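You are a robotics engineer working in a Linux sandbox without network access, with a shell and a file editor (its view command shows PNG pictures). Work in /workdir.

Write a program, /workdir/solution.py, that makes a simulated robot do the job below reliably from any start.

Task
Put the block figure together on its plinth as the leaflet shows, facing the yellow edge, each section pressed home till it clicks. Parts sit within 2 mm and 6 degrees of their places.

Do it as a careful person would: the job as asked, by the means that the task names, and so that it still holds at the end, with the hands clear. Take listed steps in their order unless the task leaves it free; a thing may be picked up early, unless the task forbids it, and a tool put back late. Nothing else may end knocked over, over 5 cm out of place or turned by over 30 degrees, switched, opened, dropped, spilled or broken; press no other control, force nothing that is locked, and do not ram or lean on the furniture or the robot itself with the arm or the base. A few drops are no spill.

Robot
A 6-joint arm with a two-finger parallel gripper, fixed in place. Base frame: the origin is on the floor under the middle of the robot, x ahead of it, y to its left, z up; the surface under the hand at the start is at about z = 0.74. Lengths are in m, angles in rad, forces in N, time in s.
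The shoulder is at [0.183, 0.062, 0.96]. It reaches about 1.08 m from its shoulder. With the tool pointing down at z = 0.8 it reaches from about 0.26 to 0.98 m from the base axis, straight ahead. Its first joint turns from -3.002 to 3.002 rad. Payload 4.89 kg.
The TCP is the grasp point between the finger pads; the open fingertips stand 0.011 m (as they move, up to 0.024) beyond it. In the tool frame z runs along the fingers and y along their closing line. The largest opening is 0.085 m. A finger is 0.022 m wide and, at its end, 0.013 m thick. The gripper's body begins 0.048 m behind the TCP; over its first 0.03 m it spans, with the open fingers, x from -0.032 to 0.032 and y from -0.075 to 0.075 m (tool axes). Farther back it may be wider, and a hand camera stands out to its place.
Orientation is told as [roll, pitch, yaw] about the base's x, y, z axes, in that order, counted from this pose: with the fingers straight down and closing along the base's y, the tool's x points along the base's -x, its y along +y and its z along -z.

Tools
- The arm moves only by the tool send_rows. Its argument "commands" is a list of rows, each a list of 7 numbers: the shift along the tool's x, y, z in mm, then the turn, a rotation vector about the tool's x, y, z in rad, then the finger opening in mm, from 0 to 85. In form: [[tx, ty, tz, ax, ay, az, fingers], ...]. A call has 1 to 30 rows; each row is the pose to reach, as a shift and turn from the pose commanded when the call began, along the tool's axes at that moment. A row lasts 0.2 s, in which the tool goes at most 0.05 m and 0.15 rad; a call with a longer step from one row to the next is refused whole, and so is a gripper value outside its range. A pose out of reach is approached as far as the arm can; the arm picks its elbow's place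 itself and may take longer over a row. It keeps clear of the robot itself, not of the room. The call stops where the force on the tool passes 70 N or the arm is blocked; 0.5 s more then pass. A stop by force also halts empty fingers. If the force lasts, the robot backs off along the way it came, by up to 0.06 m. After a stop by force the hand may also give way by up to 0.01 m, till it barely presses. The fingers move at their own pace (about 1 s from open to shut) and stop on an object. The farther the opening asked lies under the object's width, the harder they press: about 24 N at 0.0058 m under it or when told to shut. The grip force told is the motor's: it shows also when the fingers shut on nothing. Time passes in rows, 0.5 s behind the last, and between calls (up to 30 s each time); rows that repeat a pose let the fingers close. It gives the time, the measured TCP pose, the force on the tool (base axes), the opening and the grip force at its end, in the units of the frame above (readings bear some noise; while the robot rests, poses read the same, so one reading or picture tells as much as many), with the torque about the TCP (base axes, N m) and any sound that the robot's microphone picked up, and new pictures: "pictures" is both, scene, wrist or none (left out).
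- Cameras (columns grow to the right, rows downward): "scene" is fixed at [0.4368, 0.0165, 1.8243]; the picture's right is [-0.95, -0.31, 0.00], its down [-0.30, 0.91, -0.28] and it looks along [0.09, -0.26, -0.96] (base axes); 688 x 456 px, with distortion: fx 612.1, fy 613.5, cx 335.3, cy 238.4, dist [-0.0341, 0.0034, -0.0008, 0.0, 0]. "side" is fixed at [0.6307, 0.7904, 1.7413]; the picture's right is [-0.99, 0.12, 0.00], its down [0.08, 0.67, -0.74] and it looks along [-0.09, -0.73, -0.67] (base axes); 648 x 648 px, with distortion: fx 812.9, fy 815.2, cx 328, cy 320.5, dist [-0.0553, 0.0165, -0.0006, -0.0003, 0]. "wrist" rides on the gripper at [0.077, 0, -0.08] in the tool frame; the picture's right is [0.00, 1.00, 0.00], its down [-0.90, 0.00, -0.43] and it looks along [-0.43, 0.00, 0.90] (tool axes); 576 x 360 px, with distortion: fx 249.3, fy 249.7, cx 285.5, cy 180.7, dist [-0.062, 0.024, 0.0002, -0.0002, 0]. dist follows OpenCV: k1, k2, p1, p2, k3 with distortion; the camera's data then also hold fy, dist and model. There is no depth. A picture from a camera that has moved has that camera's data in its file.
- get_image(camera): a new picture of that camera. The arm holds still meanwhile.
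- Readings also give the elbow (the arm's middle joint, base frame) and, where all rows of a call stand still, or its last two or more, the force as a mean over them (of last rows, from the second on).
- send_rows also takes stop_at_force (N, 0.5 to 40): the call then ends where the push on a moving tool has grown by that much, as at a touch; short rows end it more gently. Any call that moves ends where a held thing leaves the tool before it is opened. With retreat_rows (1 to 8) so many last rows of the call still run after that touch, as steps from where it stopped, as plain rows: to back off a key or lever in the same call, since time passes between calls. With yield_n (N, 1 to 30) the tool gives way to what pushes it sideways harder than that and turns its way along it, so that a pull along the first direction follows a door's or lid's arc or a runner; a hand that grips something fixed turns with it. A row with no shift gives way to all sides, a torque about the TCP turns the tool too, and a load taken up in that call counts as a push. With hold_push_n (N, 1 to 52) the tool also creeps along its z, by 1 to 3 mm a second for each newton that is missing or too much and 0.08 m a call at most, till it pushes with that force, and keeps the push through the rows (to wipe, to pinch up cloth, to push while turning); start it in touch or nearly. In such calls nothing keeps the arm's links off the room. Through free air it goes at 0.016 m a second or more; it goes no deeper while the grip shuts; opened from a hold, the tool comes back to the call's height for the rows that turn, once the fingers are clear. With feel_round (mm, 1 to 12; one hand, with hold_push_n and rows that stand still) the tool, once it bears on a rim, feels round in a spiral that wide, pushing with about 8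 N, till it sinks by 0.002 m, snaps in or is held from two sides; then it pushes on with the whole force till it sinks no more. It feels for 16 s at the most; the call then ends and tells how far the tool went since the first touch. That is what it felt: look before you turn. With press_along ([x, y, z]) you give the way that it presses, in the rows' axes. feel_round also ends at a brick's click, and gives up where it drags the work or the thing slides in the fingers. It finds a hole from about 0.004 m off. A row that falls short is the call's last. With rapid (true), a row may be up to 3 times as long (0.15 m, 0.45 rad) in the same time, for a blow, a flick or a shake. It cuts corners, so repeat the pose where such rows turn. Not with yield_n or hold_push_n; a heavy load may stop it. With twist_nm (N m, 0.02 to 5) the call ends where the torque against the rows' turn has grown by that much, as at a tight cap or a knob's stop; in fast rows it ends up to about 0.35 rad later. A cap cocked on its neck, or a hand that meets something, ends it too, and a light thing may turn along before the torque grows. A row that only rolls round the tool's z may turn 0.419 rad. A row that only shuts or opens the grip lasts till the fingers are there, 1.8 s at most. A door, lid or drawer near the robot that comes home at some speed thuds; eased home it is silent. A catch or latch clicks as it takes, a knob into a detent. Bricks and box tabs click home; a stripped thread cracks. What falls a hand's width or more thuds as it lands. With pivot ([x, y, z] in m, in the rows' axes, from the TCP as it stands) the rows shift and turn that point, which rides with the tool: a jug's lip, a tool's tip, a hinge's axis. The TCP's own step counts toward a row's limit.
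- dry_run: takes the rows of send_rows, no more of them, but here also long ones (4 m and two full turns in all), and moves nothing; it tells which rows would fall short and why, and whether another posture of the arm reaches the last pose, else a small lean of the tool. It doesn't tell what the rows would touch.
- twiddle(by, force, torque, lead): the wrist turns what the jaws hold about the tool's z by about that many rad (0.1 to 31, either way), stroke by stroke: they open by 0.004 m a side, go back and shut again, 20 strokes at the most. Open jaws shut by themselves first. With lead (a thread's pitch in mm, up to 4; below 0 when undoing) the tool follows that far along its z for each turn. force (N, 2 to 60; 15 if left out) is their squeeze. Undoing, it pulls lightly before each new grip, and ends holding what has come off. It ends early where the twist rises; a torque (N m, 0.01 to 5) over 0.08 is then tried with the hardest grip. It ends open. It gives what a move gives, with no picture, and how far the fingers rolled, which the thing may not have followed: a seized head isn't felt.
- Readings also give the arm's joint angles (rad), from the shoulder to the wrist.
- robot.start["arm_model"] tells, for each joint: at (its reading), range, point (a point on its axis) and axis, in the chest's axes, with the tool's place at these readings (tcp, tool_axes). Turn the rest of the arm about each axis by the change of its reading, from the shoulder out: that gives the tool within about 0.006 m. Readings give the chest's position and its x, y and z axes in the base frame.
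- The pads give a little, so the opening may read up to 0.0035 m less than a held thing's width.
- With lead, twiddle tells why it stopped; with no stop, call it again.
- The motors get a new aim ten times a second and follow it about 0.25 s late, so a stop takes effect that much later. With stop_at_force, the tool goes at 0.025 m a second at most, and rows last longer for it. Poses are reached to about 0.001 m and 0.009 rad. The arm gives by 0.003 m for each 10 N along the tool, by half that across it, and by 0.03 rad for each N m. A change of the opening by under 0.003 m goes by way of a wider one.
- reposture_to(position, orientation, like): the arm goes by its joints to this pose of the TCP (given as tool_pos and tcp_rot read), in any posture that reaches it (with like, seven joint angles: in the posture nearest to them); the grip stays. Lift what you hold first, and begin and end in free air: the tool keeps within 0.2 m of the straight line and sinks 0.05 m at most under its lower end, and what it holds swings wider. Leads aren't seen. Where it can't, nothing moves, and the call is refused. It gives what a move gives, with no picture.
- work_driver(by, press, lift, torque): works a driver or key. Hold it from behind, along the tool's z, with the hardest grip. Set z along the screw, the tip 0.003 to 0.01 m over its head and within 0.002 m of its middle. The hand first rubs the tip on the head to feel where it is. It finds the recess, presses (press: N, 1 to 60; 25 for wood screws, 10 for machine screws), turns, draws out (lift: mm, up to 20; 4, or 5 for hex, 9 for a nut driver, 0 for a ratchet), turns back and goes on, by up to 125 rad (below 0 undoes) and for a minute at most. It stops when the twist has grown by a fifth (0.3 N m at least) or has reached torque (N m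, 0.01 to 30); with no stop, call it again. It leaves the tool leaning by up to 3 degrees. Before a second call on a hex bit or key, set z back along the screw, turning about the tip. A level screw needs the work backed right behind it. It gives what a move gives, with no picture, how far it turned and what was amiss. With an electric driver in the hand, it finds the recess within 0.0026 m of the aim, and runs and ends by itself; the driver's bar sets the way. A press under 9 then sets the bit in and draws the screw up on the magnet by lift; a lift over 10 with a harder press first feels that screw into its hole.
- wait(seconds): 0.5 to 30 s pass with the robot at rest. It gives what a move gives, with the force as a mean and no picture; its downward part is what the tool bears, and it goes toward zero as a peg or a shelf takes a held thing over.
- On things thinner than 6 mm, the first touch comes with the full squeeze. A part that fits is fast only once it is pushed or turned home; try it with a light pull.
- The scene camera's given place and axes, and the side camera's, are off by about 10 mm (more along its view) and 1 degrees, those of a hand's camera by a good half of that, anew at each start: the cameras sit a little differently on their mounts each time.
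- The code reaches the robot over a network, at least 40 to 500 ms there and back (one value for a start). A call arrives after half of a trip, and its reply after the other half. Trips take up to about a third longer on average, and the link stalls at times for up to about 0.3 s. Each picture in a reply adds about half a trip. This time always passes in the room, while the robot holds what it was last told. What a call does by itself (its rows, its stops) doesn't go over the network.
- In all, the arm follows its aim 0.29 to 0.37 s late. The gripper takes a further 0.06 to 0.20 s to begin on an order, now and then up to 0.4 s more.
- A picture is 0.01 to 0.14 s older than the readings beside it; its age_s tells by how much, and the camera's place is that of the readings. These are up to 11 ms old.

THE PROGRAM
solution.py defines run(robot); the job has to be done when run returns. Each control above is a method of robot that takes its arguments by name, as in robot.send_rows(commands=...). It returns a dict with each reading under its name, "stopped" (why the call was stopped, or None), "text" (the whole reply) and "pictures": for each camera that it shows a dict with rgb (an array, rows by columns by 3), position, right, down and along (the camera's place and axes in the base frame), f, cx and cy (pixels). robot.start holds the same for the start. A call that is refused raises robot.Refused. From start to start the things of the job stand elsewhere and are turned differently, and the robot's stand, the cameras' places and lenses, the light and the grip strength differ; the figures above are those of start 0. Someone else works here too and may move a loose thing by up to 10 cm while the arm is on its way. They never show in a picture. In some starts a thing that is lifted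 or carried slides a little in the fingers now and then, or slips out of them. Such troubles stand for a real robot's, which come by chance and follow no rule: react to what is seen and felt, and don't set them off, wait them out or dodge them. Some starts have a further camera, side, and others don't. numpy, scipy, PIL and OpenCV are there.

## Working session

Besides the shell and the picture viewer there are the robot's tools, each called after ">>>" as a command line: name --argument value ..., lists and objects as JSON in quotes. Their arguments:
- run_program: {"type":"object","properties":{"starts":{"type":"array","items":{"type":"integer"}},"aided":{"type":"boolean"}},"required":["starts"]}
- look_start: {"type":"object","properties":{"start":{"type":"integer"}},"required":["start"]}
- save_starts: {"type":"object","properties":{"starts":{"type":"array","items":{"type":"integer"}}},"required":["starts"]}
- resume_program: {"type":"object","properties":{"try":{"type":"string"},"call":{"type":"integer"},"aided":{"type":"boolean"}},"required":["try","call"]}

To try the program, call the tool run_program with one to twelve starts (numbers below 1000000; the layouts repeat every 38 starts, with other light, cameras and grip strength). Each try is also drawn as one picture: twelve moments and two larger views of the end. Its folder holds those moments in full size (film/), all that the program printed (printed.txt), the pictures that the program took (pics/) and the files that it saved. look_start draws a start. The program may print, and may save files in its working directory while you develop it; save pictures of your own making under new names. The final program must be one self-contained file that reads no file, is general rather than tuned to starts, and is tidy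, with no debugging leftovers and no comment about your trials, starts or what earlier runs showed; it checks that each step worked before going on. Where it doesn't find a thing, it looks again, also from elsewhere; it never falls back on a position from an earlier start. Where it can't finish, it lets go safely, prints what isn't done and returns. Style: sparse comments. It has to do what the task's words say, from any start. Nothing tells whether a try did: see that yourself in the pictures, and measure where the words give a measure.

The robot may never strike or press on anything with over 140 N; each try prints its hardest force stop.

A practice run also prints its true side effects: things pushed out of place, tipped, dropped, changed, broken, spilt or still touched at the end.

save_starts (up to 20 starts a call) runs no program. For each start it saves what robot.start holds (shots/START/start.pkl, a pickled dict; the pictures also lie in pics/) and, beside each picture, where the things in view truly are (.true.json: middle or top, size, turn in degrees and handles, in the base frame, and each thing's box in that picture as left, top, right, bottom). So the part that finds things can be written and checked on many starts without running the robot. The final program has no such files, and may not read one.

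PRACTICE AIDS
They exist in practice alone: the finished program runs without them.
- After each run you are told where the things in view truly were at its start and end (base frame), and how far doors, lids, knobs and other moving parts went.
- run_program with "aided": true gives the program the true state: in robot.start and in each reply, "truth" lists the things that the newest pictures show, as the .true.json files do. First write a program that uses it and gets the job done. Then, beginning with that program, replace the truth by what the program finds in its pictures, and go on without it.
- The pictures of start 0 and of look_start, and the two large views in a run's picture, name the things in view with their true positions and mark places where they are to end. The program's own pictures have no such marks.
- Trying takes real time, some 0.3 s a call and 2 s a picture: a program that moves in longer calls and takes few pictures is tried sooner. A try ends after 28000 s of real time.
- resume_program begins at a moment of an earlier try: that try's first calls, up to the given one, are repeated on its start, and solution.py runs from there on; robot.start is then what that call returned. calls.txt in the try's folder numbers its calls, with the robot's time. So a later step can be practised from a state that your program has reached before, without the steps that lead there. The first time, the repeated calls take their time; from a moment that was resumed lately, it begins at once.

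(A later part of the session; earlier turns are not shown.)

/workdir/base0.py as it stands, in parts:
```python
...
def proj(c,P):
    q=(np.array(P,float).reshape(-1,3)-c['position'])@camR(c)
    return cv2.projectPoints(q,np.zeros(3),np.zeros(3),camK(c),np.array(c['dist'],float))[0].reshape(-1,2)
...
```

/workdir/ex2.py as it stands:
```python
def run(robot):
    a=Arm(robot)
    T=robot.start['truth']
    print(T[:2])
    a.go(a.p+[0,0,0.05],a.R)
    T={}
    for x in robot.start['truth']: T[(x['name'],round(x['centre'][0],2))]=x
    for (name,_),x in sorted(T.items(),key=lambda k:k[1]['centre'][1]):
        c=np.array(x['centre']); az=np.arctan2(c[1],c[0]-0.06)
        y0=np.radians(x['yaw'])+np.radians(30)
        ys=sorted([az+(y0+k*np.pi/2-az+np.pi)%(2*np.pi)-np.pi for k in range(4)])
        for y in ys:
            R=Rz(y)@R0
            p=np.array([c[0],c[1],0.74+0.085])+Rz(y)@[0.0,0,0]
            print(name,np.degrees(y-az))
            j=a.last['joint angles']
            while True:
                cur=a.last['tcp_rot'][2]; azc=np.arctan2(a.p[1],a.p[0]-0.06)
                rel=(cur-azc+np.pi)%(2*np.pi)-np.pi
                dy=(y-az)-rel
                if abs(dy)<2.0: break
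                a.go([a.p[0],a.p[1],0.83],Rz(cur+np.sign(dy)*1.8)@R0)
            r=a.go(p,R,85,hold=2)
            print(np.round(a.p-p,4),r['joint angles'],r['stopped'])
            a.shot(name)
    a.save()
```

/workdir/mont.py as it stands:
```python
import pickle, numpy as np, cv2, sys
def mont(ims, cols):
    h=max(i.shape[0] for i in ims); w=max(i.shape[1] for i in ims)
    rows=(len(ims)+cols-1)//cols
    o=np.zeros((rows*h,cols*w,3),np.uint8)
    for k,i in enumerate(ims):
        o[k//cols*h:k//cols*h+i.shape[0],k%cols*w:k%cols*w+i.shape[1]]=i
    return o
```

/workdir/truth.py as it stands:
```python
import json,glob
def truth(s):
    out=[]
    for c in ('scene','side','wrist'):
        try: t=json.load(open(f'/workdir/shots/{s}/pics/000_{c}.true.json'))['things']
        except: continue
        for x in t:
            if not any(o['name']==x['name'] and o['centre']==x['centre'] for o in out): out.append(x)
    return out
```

View /workdir/v/m.png

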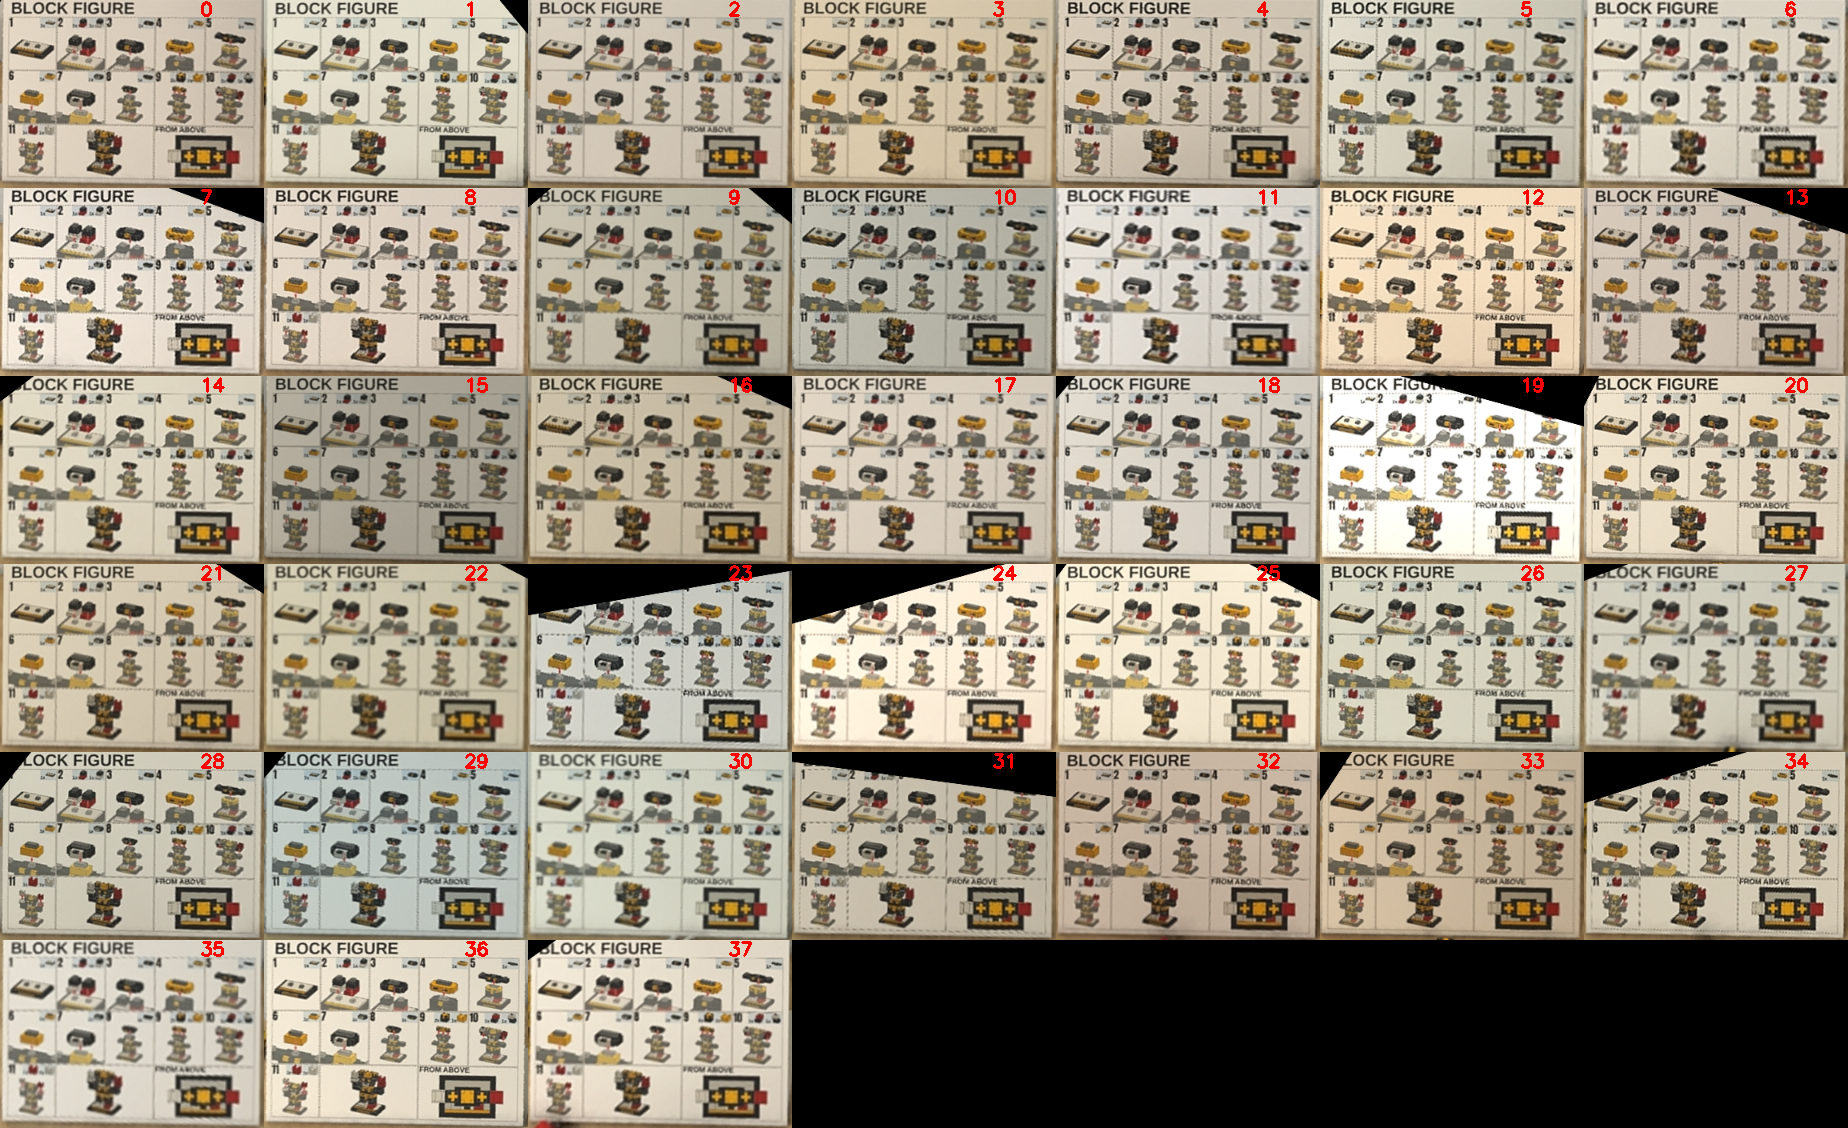

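>>> run_program --starts '[5]' --aided true

```text
start 5: the program ran to its end; ended at 343 s after 161 calls; force stops 0; side effects: none; picture: runs/005_start5/film.png
truly, at the start (base frame, m): figure plinth middle [0.594, -0.199, 0.765], turned -65.0 degrees; white-booted leg middle [0.738, 0.064, 0.771], turned 109.0 degrees; red-booted leg middle [0.46, -0.487, 0.771], turned -126.0 degrees; hip section middle [0.55, -0.335, 0.762], turned -51.0 degrees; belly section middle [0.795, -0.008, 0.762], turned -46.0 degrees; chest section middle [0.686, -0.29, 0.765], turned -141.0 degrees; neck section middle [0.503, -0.538, 0.762], turned 24.0 degrees; snout section middle [0.597, -0.431, 0.762], turned 83.0 degrees; brow section middle [0.931, -0.098, 0.765], turned 76.0 degrees; little crown middle [0.843, -0.163, 0.76], turned 145.0 degrees; figure ear middle [0.401, -0.281, 0.76], turned -60.0 degrees; figure ear middle [0.371, -0.377, 0.76], turned -133.0 degrees; white-sleeved arm middle [0.345, -0.265, 0.766], turned -136.0 degrees; red-sleeved arm middle [0.667, 0.03, 0.774], turned 25.0 degrees; white figure hand middle [0.829, 0.127, 0.755], turned 65.0 degrees; red figure hand middle [0.721, -0.155, 0.763], turned 164.0 degrees
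truly, at the end (base frame, m): figure plinth middle [0.594, -0.199, 0.765], turned -65.0 degrees; white-booted leg middle [0.738, 0.064, 0.771], turned 109.0 degrees; red-booted leg middle [0.46, -0.487, 0.771], turned -126.0 degrees; hip section middle [0.55, -0.335, 0.762], turned -51.0 degrees; belly section middle [0.795, -0.008, 0.762], turned -46.0 degrees; chest section middle [0.686, -0.29, 0.765], turned -141.0 degrees; neck section middle [0.503, -0.538, 0.762], turned 24.0 degrees; snout section middle [0.597, -0.431, 0.762], turned 83.0 degrees; brow section middle [0.931, -0.098, 0.765], turned 76.0 degrees; little crown middle [0.843, -0.163, 0.76], turned 145.0 degrees; figure ear middle [0.401, -0.281, 0.76], turned -60.0 degrees; figure ear middle [0.371, -0.377, 0.76], turned -133.0 degrees; white-sleeved arm middle [0.345, -0.265, 0.766], turned -136.0 degrees; red-sleeved arm middle [0.667, 0.03, 0.774], turned 25.0 degrees; white figure hand middle [0.829, 0.127, 0.755], turned 65.0 degrees; red figure hand middle [0.721, -0.155, 0.763], turned 164.0 degrees
 27.197029831980263
[0.0002 0.0004 0.    ] [-0.428, 0.635, 0.0, 1.578, 2.211, 1.573, -0.67] None
red figure hand 117.19702983198023
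[-0.0004 -0.0001  0.    ] [-0.429, 0.634, 0.0, 1.58, 2.213, 1.573, -2.243] None
brow section -157.58040127776115
[-0.0012  0.0014 -0.0004] [-0.264, 1.112, 0.0, 0.67, 1.784, 1.574, 2.595] None
brow section -67.58040127776115
[ 0.001  -0.0005  0.0008] [-0.267, 1.117, 0.0, 0.656, 1.778, 1.567, 1.03] None
brow section 22.419598722238955
[-0.0003 -0.0007 -0.0005] [-0.267, 1.121, 0.0, 0.651, 1.768, 1.573, -0.548] None
brow section 112.41959872223883
[ 0.0001 -0.0001  0.0004] [-0.264, 1.121, 0.0, 0.649, 1.77, 1.574, -2.11] None
belly section -105.37639709301035
[-0.0005 -0.0013  0.0004] [-0.197, 0.747, 0.0, 1.372, 2.115, 1.567, 1.653] None
belly section -15.376397093010322
[ 0.0001  0.0005 -0.0003] [-0.194, 0.747, 0.0, 1.374, 2.121, 1.571, 0.089] None
belly section 74.62360290698965
[ 0.0001  0.0005 -0.0004] [-0.194, 0.747, 0.0, 1.374, 2.121, 1.571, -1.489] None
belly section 164.62360290698965
[-0.0003  0.0002  0.0004] [-0.194, 0.745, 0.0, 1.374, 2.119, 1.573, -3.051] None
red-sleeved arm -127.82944956363337
[ 0.     -0.0001  0.0002] [-0.175, 0.501, 0.0, 1.813, 2.314, 1.569, 2.007] None
red-sleeved arm -37.82944956363346
[-0.0001  0.     -0.0006] [-0.175, 0.503, 0.0, 1.813, 2.316, 1.569, 0.438] None
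red-sleeved arm 52.17055043636667
[-0.0004 -0.0003  0.0005] [-0.171, 0.499, 0.0, 1.817, 2.321, 1.578, -1.133] None
red-sleeved arm 142.17055043636668
[0.0008 0.0006 0.    ] [-0.173, 0.503, 0.0, 1.812, 2.314, 1.567, -2.702] None
white-booted leg -136.3924725576485
[-0.0003  0.     -0.0003] [-0.103, 0.639, 0.0, 1.574, 2.215, 1.574, 2.183] None
white-booted leg -46.39247255764834
[-0.0003  0.0001 -0.0002] [-0.105, 0.637, 0.0, 1.578, 2.218, 1.567, 0.613] None
white-booted leg 43.60752744235156
[-0.0002  0.      0.    ] [-0.103, 0.639, 0.0, 1.573, 2.211, 1.573, -0.958] None
white-booted leg 133.6075274423515
[ 0.0008 -0.0001  0.    ] [-0.103, 0.641, 0.0, 1.569, 2.21, 1.573, -2.536] None
white figure hand -94.37772609641468
[-0.0003  0.0002  0.    ] [-0.009, 0.845, 0.0, 1.19, 2.03, 1.569, 1.475] None
white figure hand -4.377726096414723
[ 0.0003 -0.0004  0.    ] [-0.009, 0.843, 0.0, 1.194, 2.039, 1.573, -0.096] None
white figure hand 85.62227390358541
[ 0.0004 -0.0001 -0.0002] [-0.01, 0.845, 0.0, 1.19, 2.035, 1.569, -1.665] None
white figure hand 175.6222739035854
[-0.0002  0.0014  0.0001] [-0.007, 0.845, 0.0, 1.189, 2.03, 1.571, -3.063] None
```

```bash
cd /workdir; head -c 900 runs/005_start5/printed.txt; python3 -c "
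from mont import *
from base0 import *
from truth import *
L=pickle.load(open('runs/005_start5/log.pkl','rb'))
print(len(L),[c['tag'] for c in L[::4]], L[0]['truth'])
ims=[]
for c in L:
    P=np.array([*c['tool_pos'][:2],0.765]); uv=proj(c,P)[0]
    w=120 if c['tag'] in ('figure plinth','chest section') else 75 if 'section' in c['tag'] else 55
    im=cv2.getRectSubPix(c['rgb'][...,::-1].copy(),(2*w,int(1.4*w)),tuple(uv))
    im=((im/255.)**0.7*255).astype(np.uint8)
    ims.append(cv2.resize(im[::-1,::-1],(500,350),interpolation=cv2.INTER_CUBIC))
for k in range(4): cv2.imwrite(f'v/p{k}.png',mont(ims[k*16:k*16+16],4))
"
```

```text
[{'name': 'figure plinth', 'centre': [0.594, -0.199, 0.765], 'size': [0.14, 0.105, 0.034], 'yaw': -65.0, 'tilt': 0, 'foot_top_z': [0.748, 0.781]}, {'name': 'white-booted leg', 'centre': [0.738, 0.064, 0.771], 'size': [0.032, 0.048, 0.046], 'yaw': 109.0, 'tilt': 0, 'foot_top_z': [0.748, 0.793]}]
neck section -165.46872673787783
[ 0.0005 -0.0008  0.0004] [-1.075, 0.67, 0.0, 1.515, 2.187, 1.569, 2.688] None
neck section -75.46872673787783
[-0.0002  0.0003 -0.0005] [-1.077, 0.668, 0.0, 1.518, 2.187, 1.567, 1.127] None
neck section 14.531273262122165
[-0.0001  0.0001 -0.0001] [-1.075, 0.668, 0.0, 1.52, 2.19, 1.569, -0.443] None
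neck section 104.53127326212217
[0.0002 0.     0.0002] [-1.073, 0.67, 0.0, 1.515, 2.183, 1.574, -2.019] None
red-booted leg -135.398151652292
[0.0006 0.     0.0003] [-1.096, 0.541, 0.0, 1.745, 2.292, 1.571, 2.147] None
red-booted leg -45.39815165229199
[-0.0008  0.000164 ['neck section', 'red-booted leg', 'snout section', 'figure ear', 'hip section', 'chest section', 'figure ear', 'white-sleeved arm', 'figure plinth', 'little crown', 'red figure hand', 'brow section', 'belly section', 'red-sleeved arm', 'white-booted leg', 'white figure hand'] [{'name': 'figure plinth', 'centre': [0.594, -0.199, 0.765], 'size': [0.14, 0.105, 0.034], 'yaw': -65.0, 'tilt': 0, 'foot_top_z': [0.748, 0.781]}, {'name': 'white-booted leg', 'centre': [0.738, 0.064, 0.771], 'size': [0.032, 0.048, 0.046], 'yaw': 109.0, 'tilt': 0, 'foot_top_z': [0.748, 0.793]}, {'name': 'red-booted leg', 'centre': [0.46, -0.487, 0.771], 'size': [0.032, 0.048, 0.046], 'yaw': -126.0, 'tilt': 0, 'foot_top_z': [0.748, 0.793]}, {'name': 'hip section', 'centre': [0.55, -0.335, 0.762], 'size': [0.08, 0.048, 0.028], 'yaw': -51.0, 'tilt': 0, 'foot_top_z': [0.748, 0.775]}, {'name': 'belly section', 'centre': [0.795, -0.008, 0.762], 'size': [0.08, 0.048, 0.028], 'yaw': -46.0, 'tilt': 0, 'foot_top_z': [0.748, 0.775]}, {'name': 'chest section', 'centre': [0.686, -0.29, 0.765], 'size': [0.16, 0.048, 0.034], 'yaw': -141.0, 'tilt': 0, 'foot_top_z': [0.748, 0.781]}, {'name': 'neck section', 'centre': [0.503, -0.538, 0.762], 'size': [0.048, 0.032, 0.028], 'yaw': 24.0, 'tilt': 0, 'foot_top_z': [0.748, 0.775]}, {'name': 'snout section', 'centre': [0.597, -0.431, 0.762], 'size': [0.064, 0.056, 0.028], 'yaw': 83.0, 'tilt': 0, 'foot_top_z': [0.748, 0.775]}, {'name': 'brow section', 'centre': [0.931, -0.098, 0.765], 'size': [0.096, 0.048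, 0.034], 'yaw': 76.0, 'tilt': 0, 'foot_top_z': [0.748, 0.781]}, {'name': 'little crown', 'centre': [0.843, -0.163, 0.76], 'size': [0.032, 0.032, 0.024], 'yaw': 145.0, 'tilt': 0, 'foot_top_z': [0.748, 0.772]}, {'name': 'figure ear', 'centre': [0.401, -0.281, 0.76], 'size': [0.024, 0.024, 0.024], 'yaw': -60.0, 'tilt': 0, 'foot_top_z': [0.748, 0.772]}, {'name': 'figure ear', 'centre': [0.371, -0.377, 0.76], 'size': [0.024, 0.024, 0.024], 'yaw': -133.0, 'tilt': 0, 'foot_top_z': [0.748, 0.772]}, {'name': 'white-sleeved arm', 'centre': [0.345, -0.265, 0.766], 'size': [0.04, 0.032, 0.052], 'yaw': -136.0, 'tilt': 0, 'foot_top_z': [0.74, 0.791]}, {'name': 'red-sleeved arm', 'centre': [0.667, 0.03, 0.774], 'size': [0.04, 0.032, 0.052], 'yaw': 25.0, 'tilt': 0, 'foot_top_z': [0.748, 0.799]}, {'name': 'white figure hand', 'centre': [0.829, 0.127, 0.755], 'size': [0.032, 0.024, 0.03], 'yaw': 65.0, 'tilt': 0, 'foot_top_z': [0.74, 0.77]}, {'name': 'red figure hand', 'centre': [0.721, -0.155, 0.763], 'size': [0.032, 0.024, 0.03], 'yaw': 164.0, 'tilt': 0, 'foot_top_z': [0.748, 0.778]}]
```

View /workdir/v/p0.png

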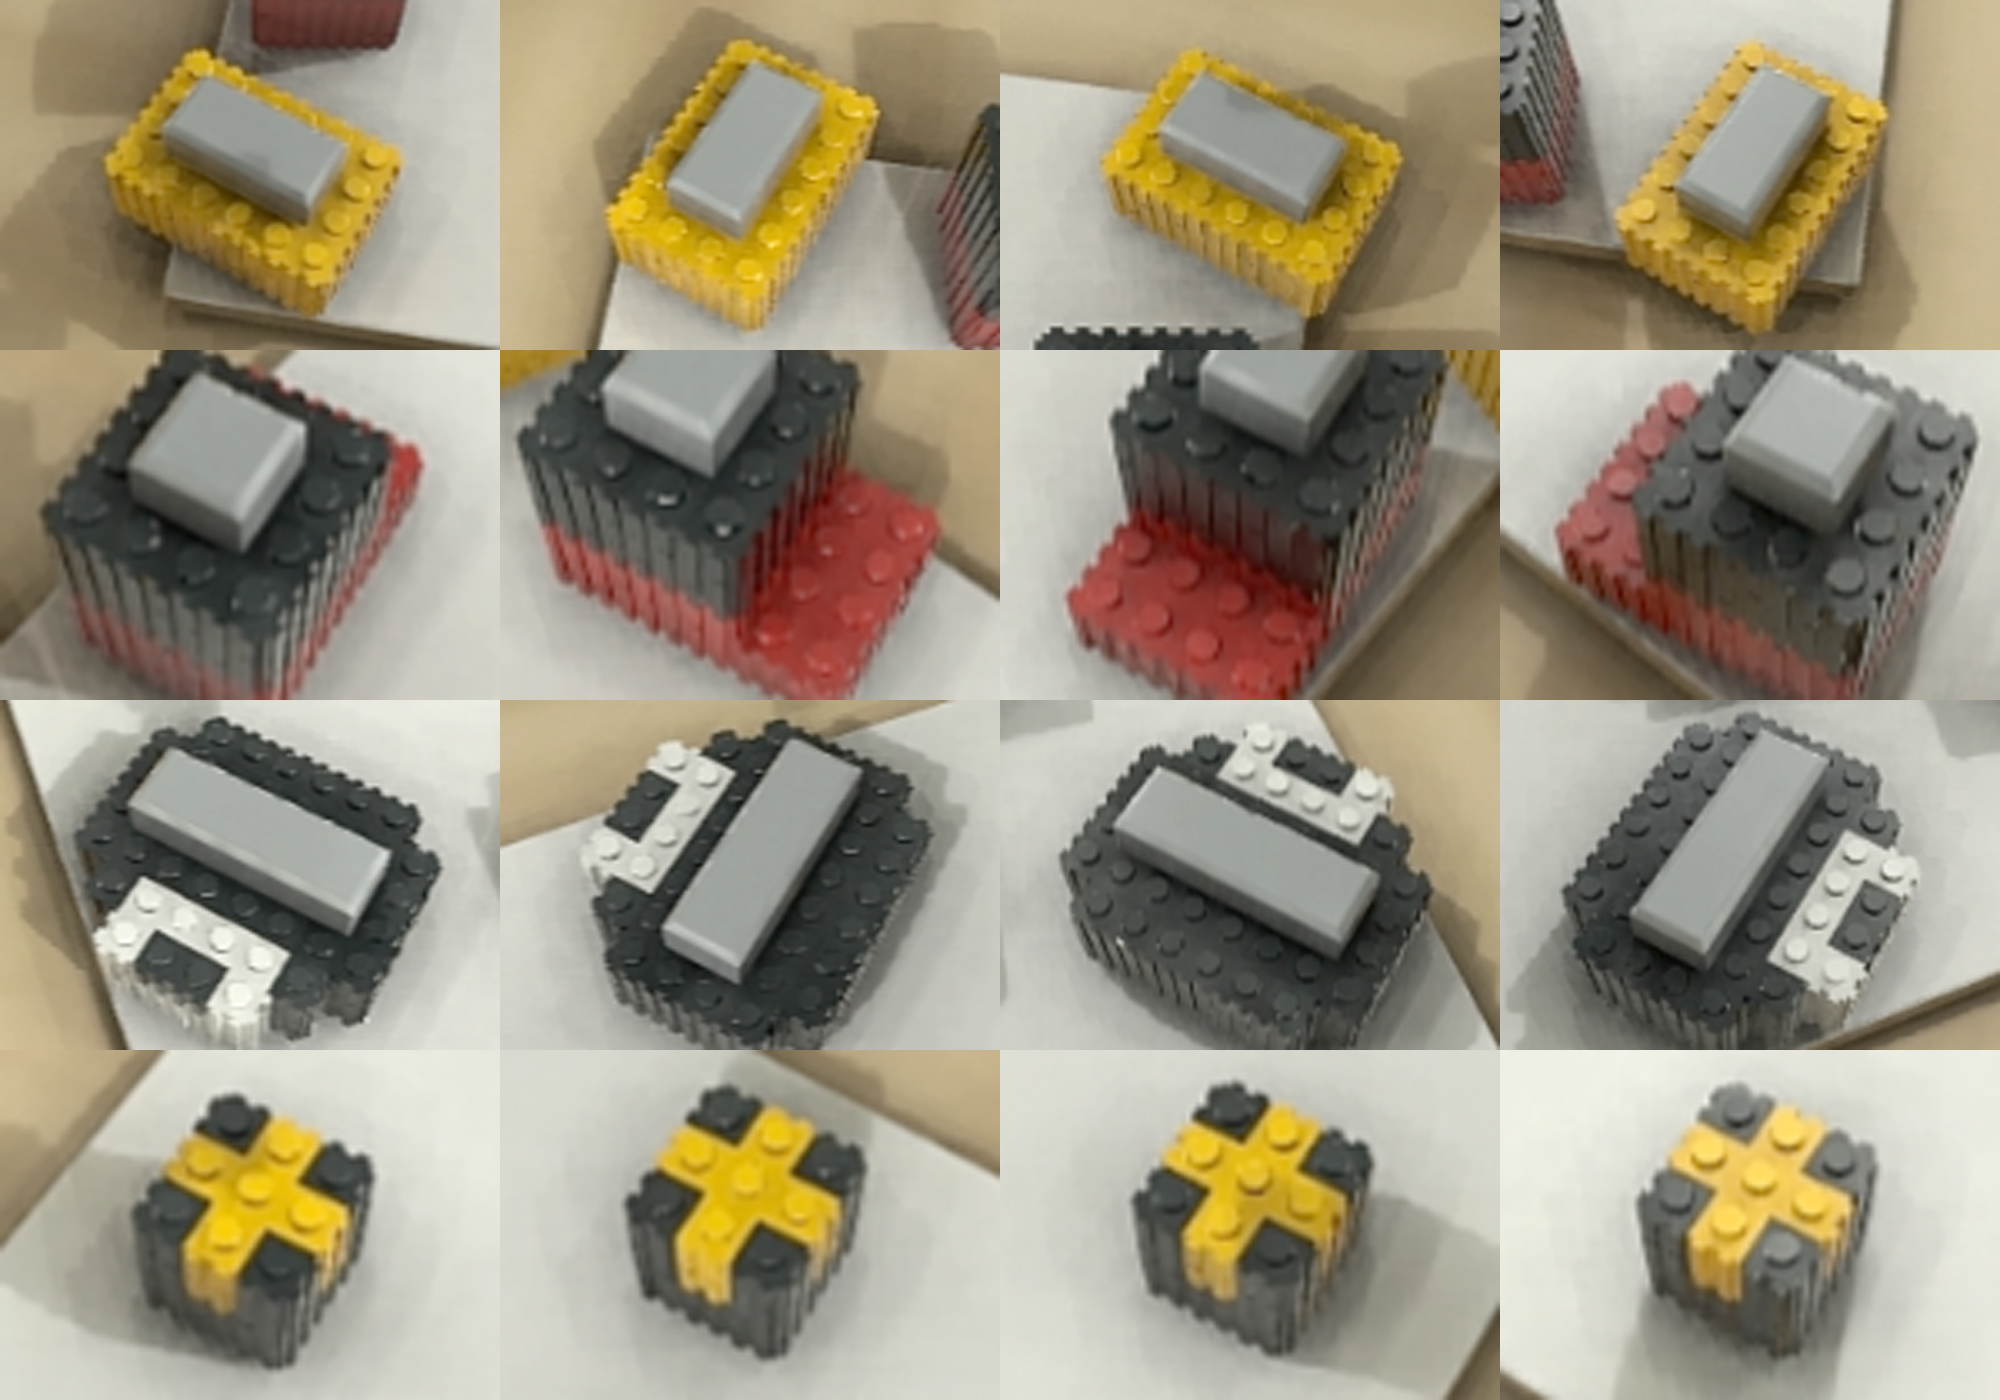

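View /workdir/v/p1.png

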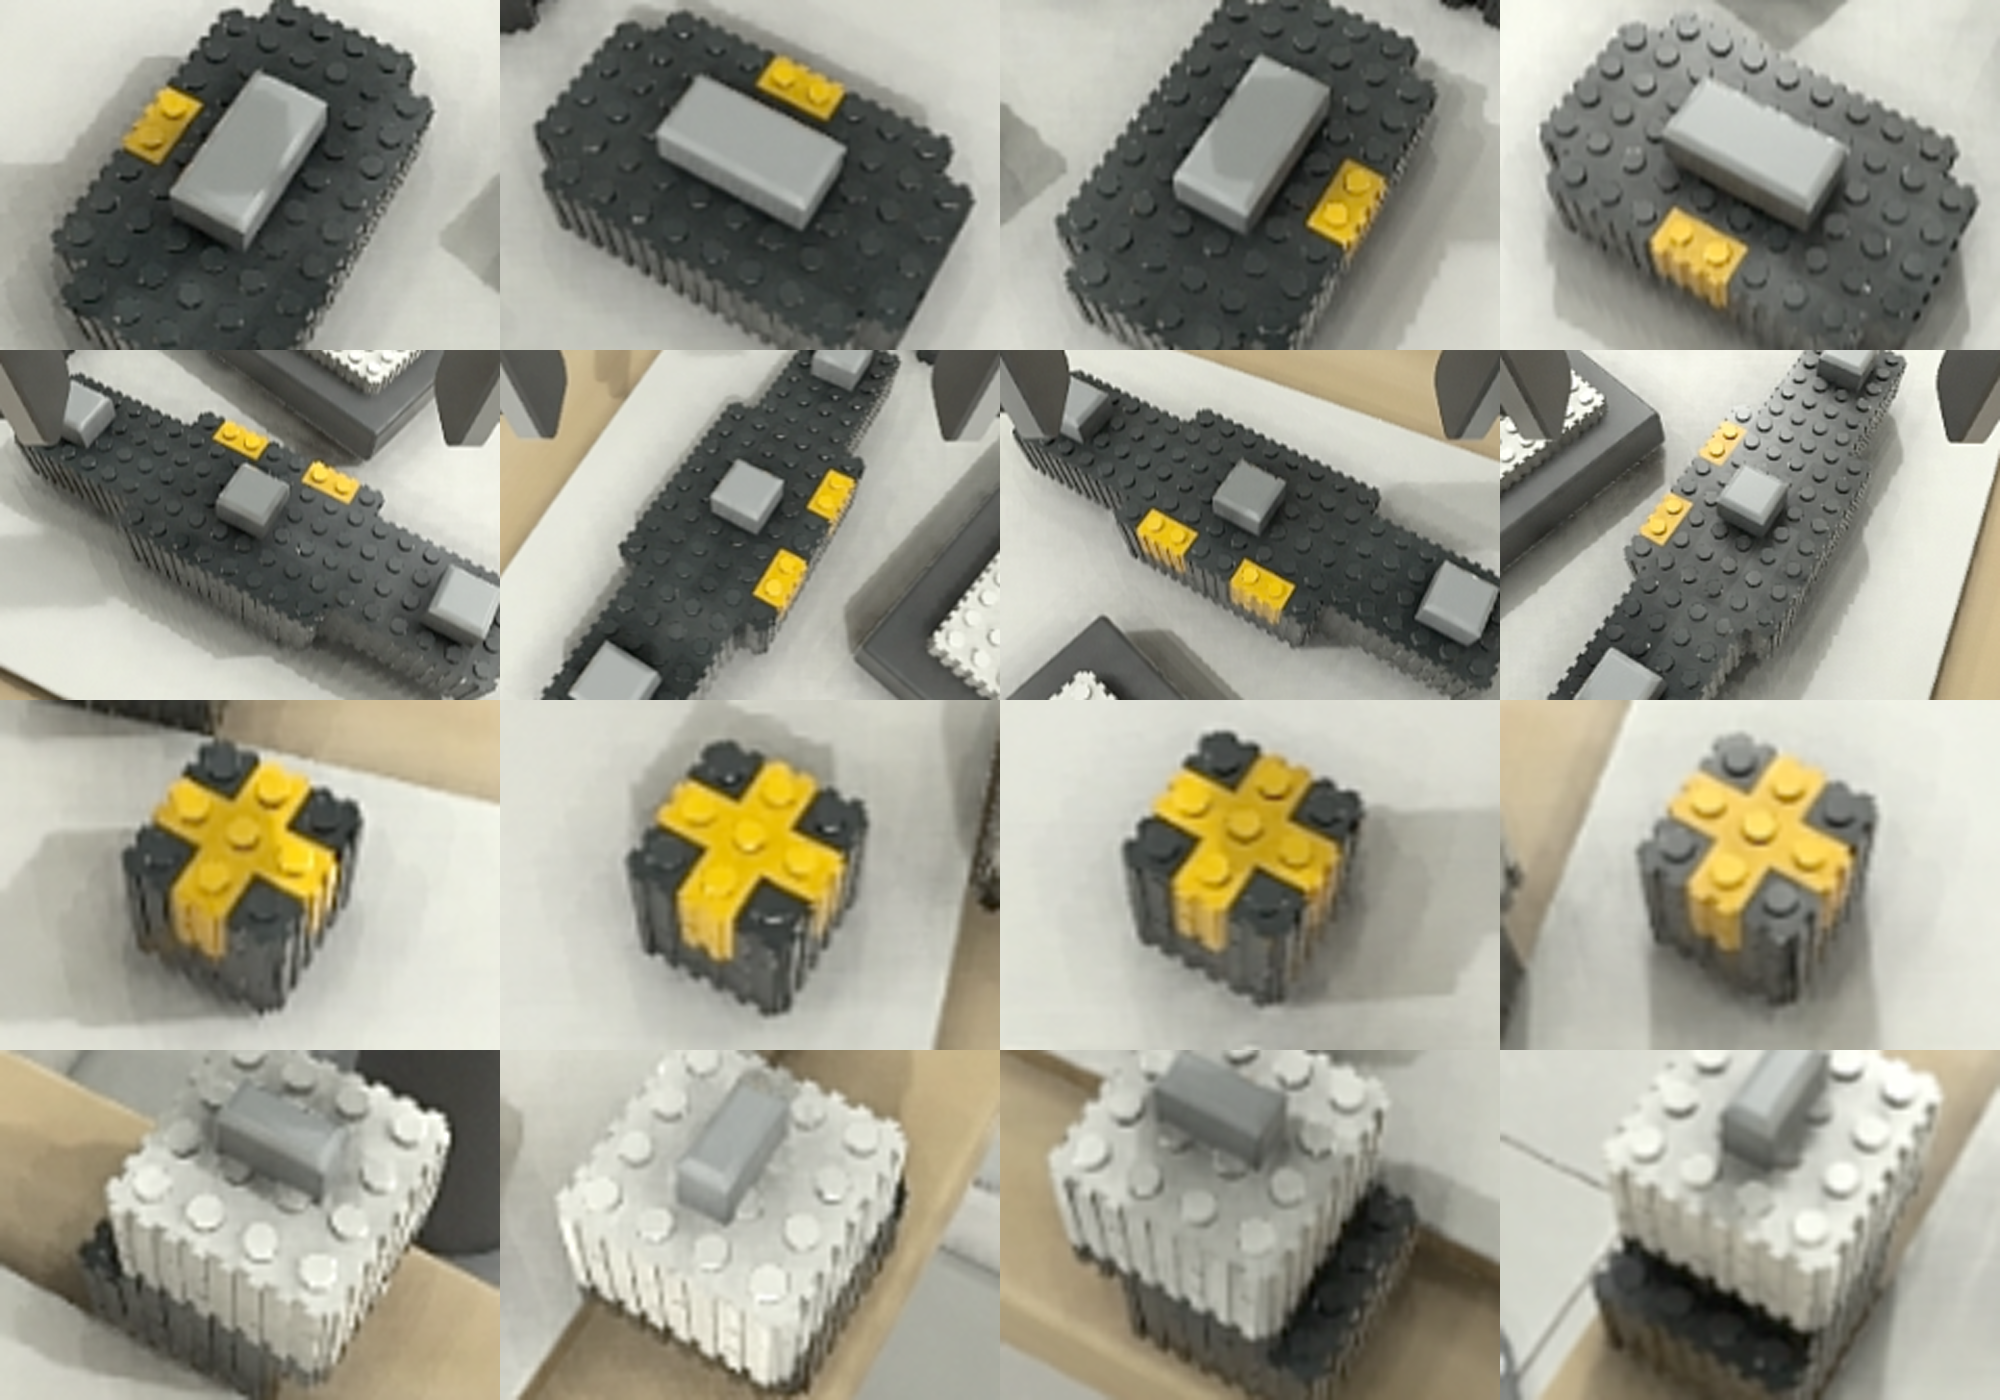

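View /workdir/v/p2.png

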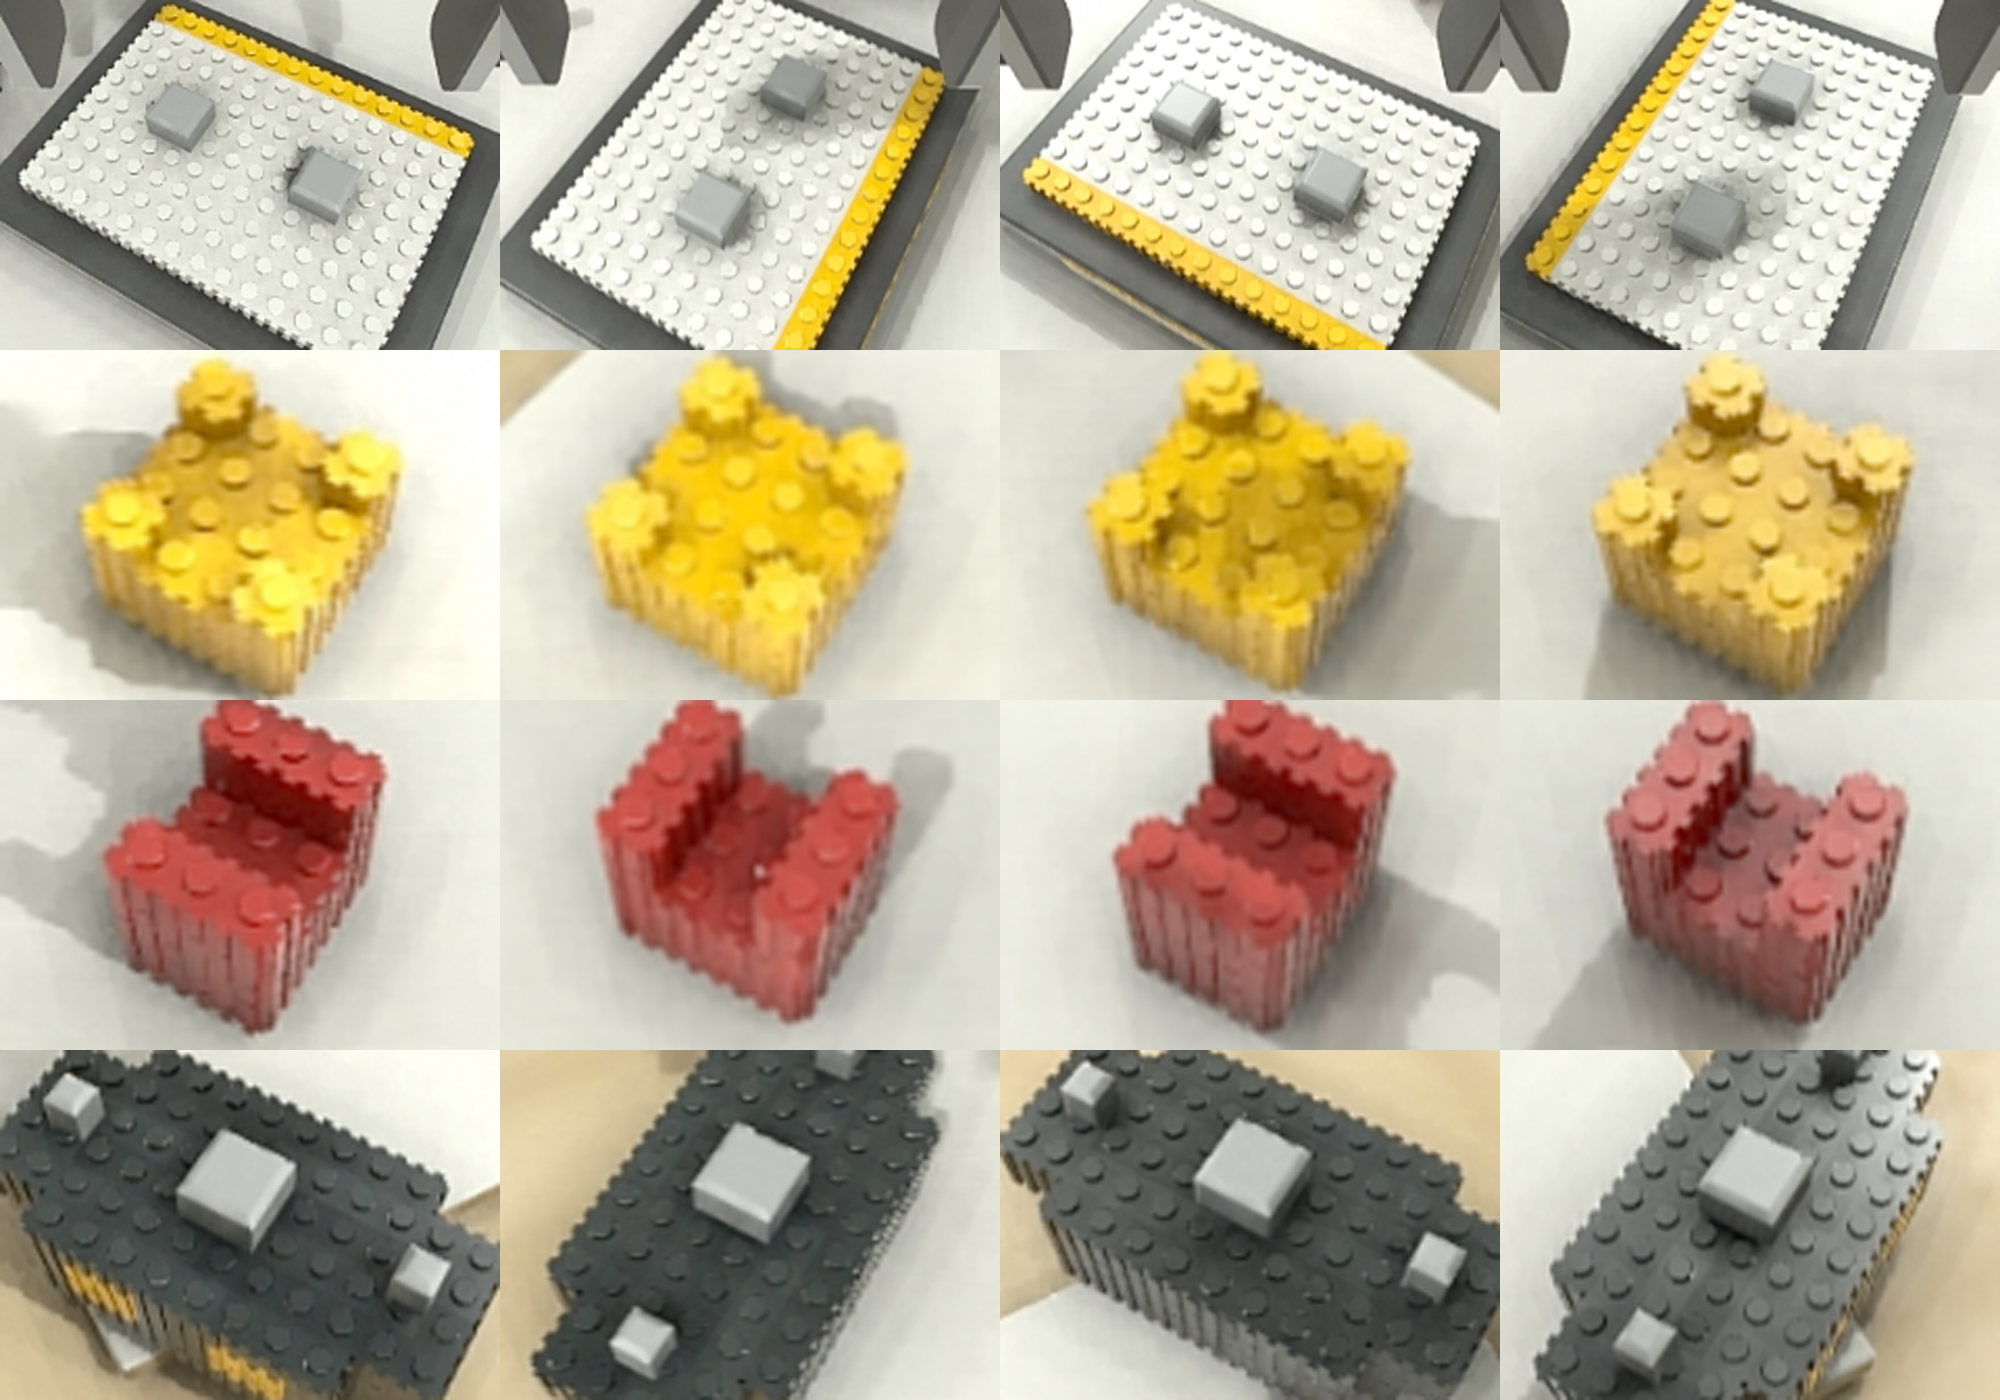

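View /workdir/v/p3.png

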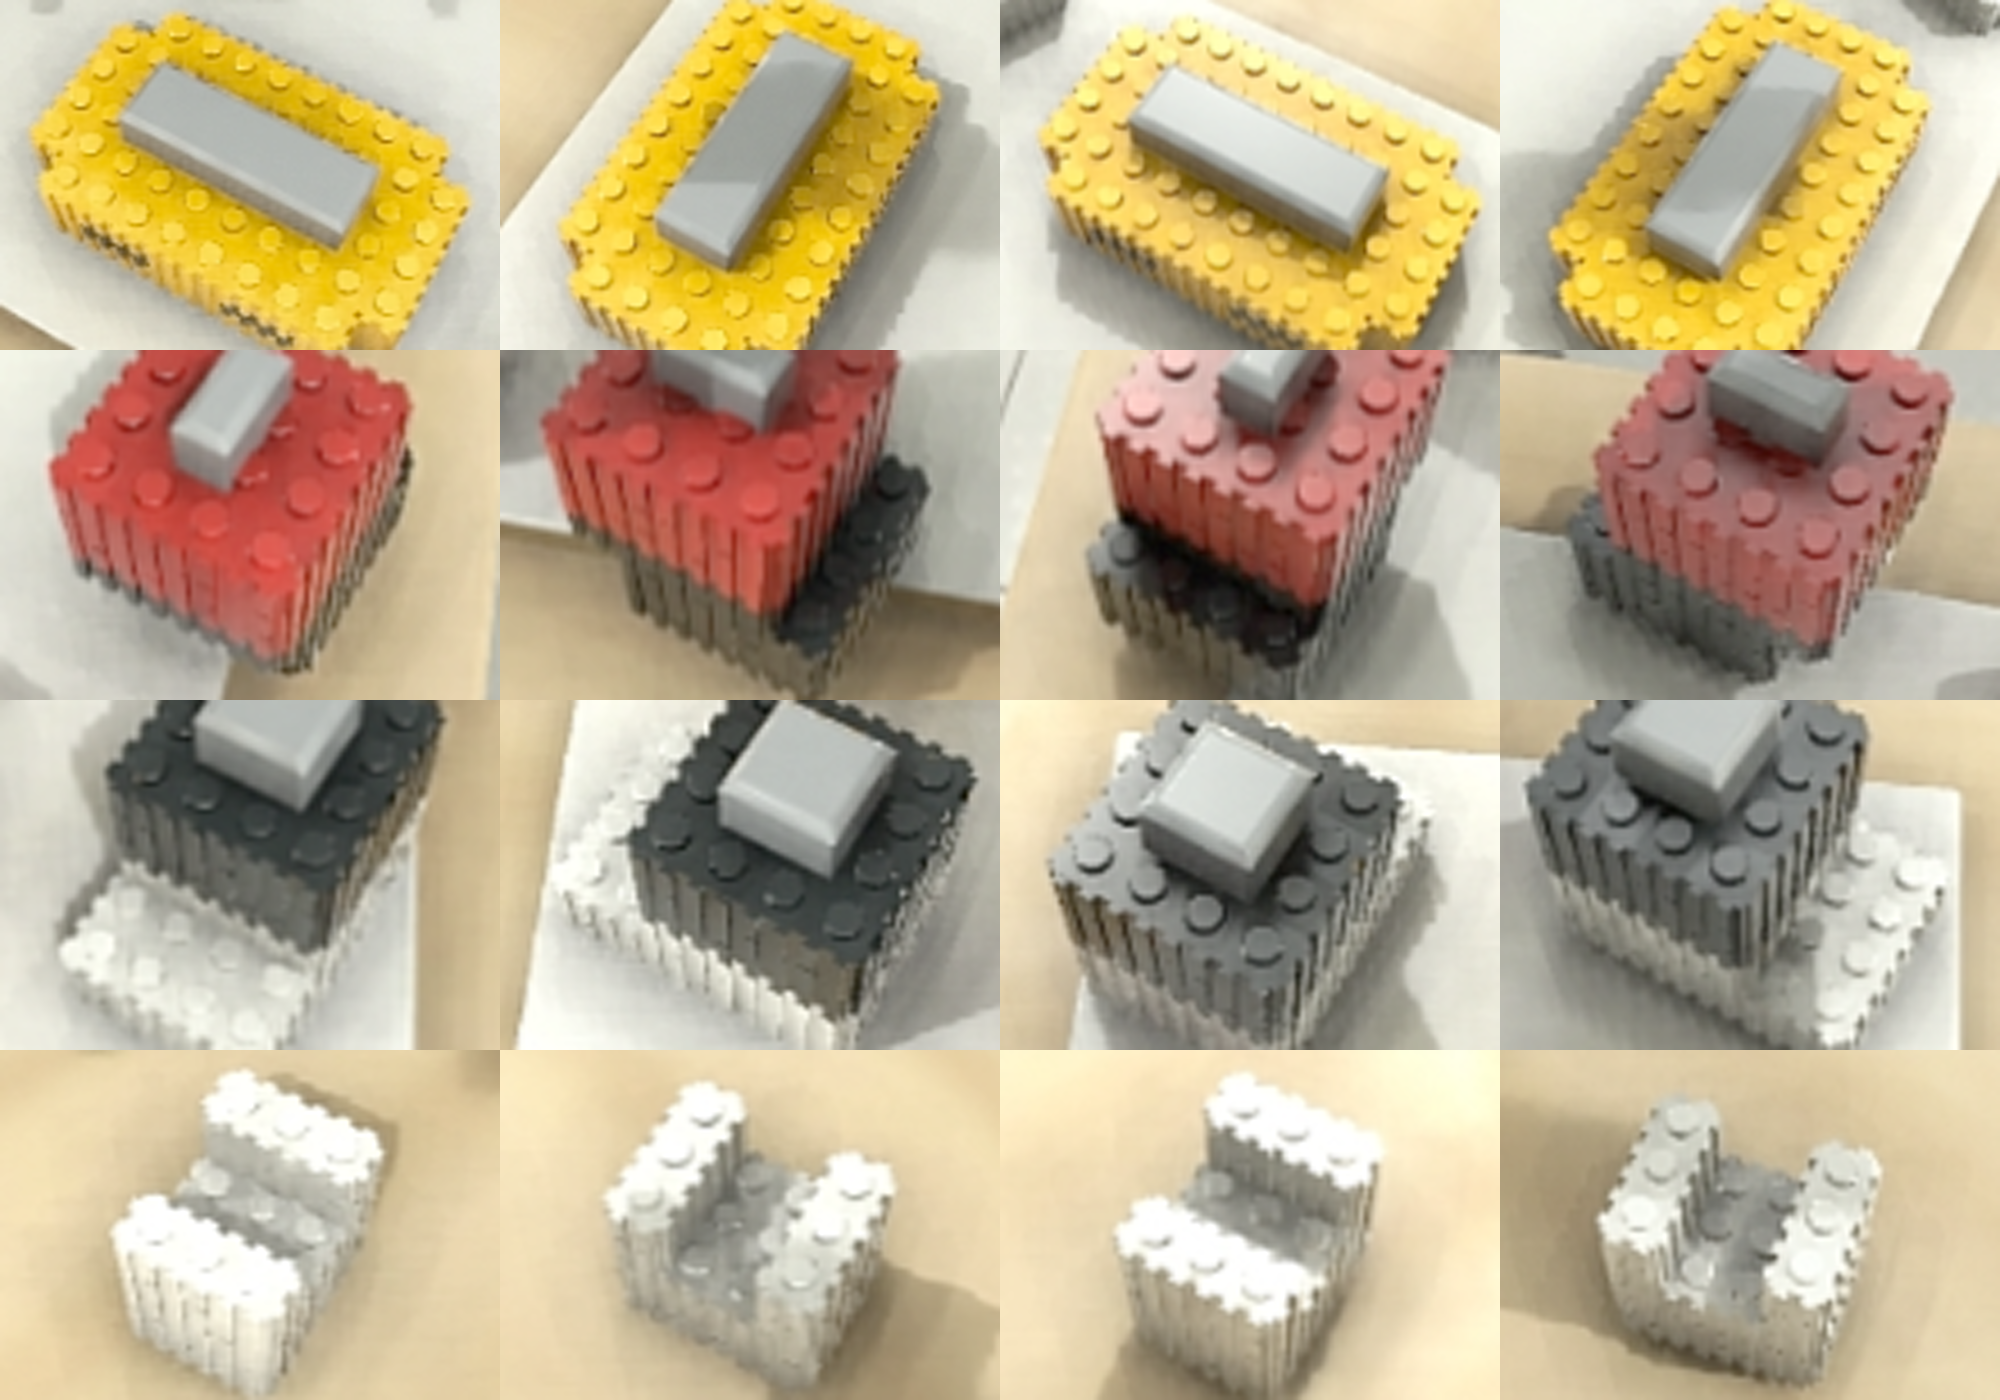

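```bash
cd /workdir; ls -la --time-style=full-iso runs/005_start5 | head; ls -la --time-style=full-iso ex2.py; lscpu | grep -E "Model name|Flags" | cut -c1-1500 | tr ' ' '\n' | grep -E "avx|amx|Intel|AMD|fma" | tr '\n' ' '; python3 -c "
import numpy as np,time
a=np.random.rand(20000,144).astype('f');b=np.random.rand(144,16).astype('f')
t=time.time()
for i in range(50): a@b
print(50*20000*144*16/(time.time()-t)/1e9,'GMAC/s')
a=np.random.rand(20000,288).astype('f');b=np.random.rand(288,32).astype('f')
t=time.time()
for i in range(50): a@b
print(50*20000*288*32/(time.time()-t)/1e9,'GMAC/s')
"; df -h /workdir | tail -1; python3 -c "
from mont import *
from base0 import *
from truth import *
ims=[]
for s in range(38):
    c=pickle.load(open(f'shots/{s}/start.pkl','rb'))['pictures']['scene']
    u,v=np.meshgrid(np.arange(-.62,.62,.0031),np.arange(.40,-.30,-.0031))
    P=np.stack([.63+(u+v)*.7071,-.27+(u-v)*.7071,0*u+.748],-1)[:,::-1]
    uv=proj(c,P).reshape(*u.shape,2).astype('f')
    im=cv2.remap(c['rgb'],uv[...,0],uv[...,1],cv2.INTER_LINEAR)[...,::-1].copy()
    cv2.putText(im,str(s),(5,20),0,0.7,(0,0,255),2); ims.append(im)
cv2.imwrite('v/m.png',mont(ims,5))
"
```

```text
total 40772
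drwxr-xr-x 4 agent agent     4096 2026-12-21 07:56:28.240429052 +0000 .
drwxr-xr-x 5 agent agent     4096 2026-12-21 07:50:24.492416515 +0000 ..
-rw-r--r-- 1 agent agent     3384 1970-01-01 00:00:00.000000000 +0000 calls.txt
drwxr-xr-x 2 agent agent     4096 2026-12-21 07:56:28.160429049 +0000 film
-rw-r--r-- 1 agent agent  1711101 1970-01-01 00:00:00.000000000 +0000 film.png
-rw-r--r-- 1 agent agent 40003092 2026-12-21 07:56:09.424428403 +0000 log.pkl
drwxr-xr-x 2 agent agent     4096 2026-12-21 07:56:09.321456501 +0000 pics
-rw-r--r-- 1 agent agent     7497 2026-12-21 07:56:07.904428351 +0000 printed.txt
-rw-r--r-- 1 agent agent     3650 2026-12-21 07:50:24.501221388 +0000 solution.py
-rw-r--r-- 1 agent agent 1071 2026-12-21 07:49:49.004415292 +0000 ex2.py
12.47516748705516 GMAC/s
21.21614100073109 GMAC/s
/dev/vda        252G  1.7G   80G   2% /bash: lscpu: command not found
```

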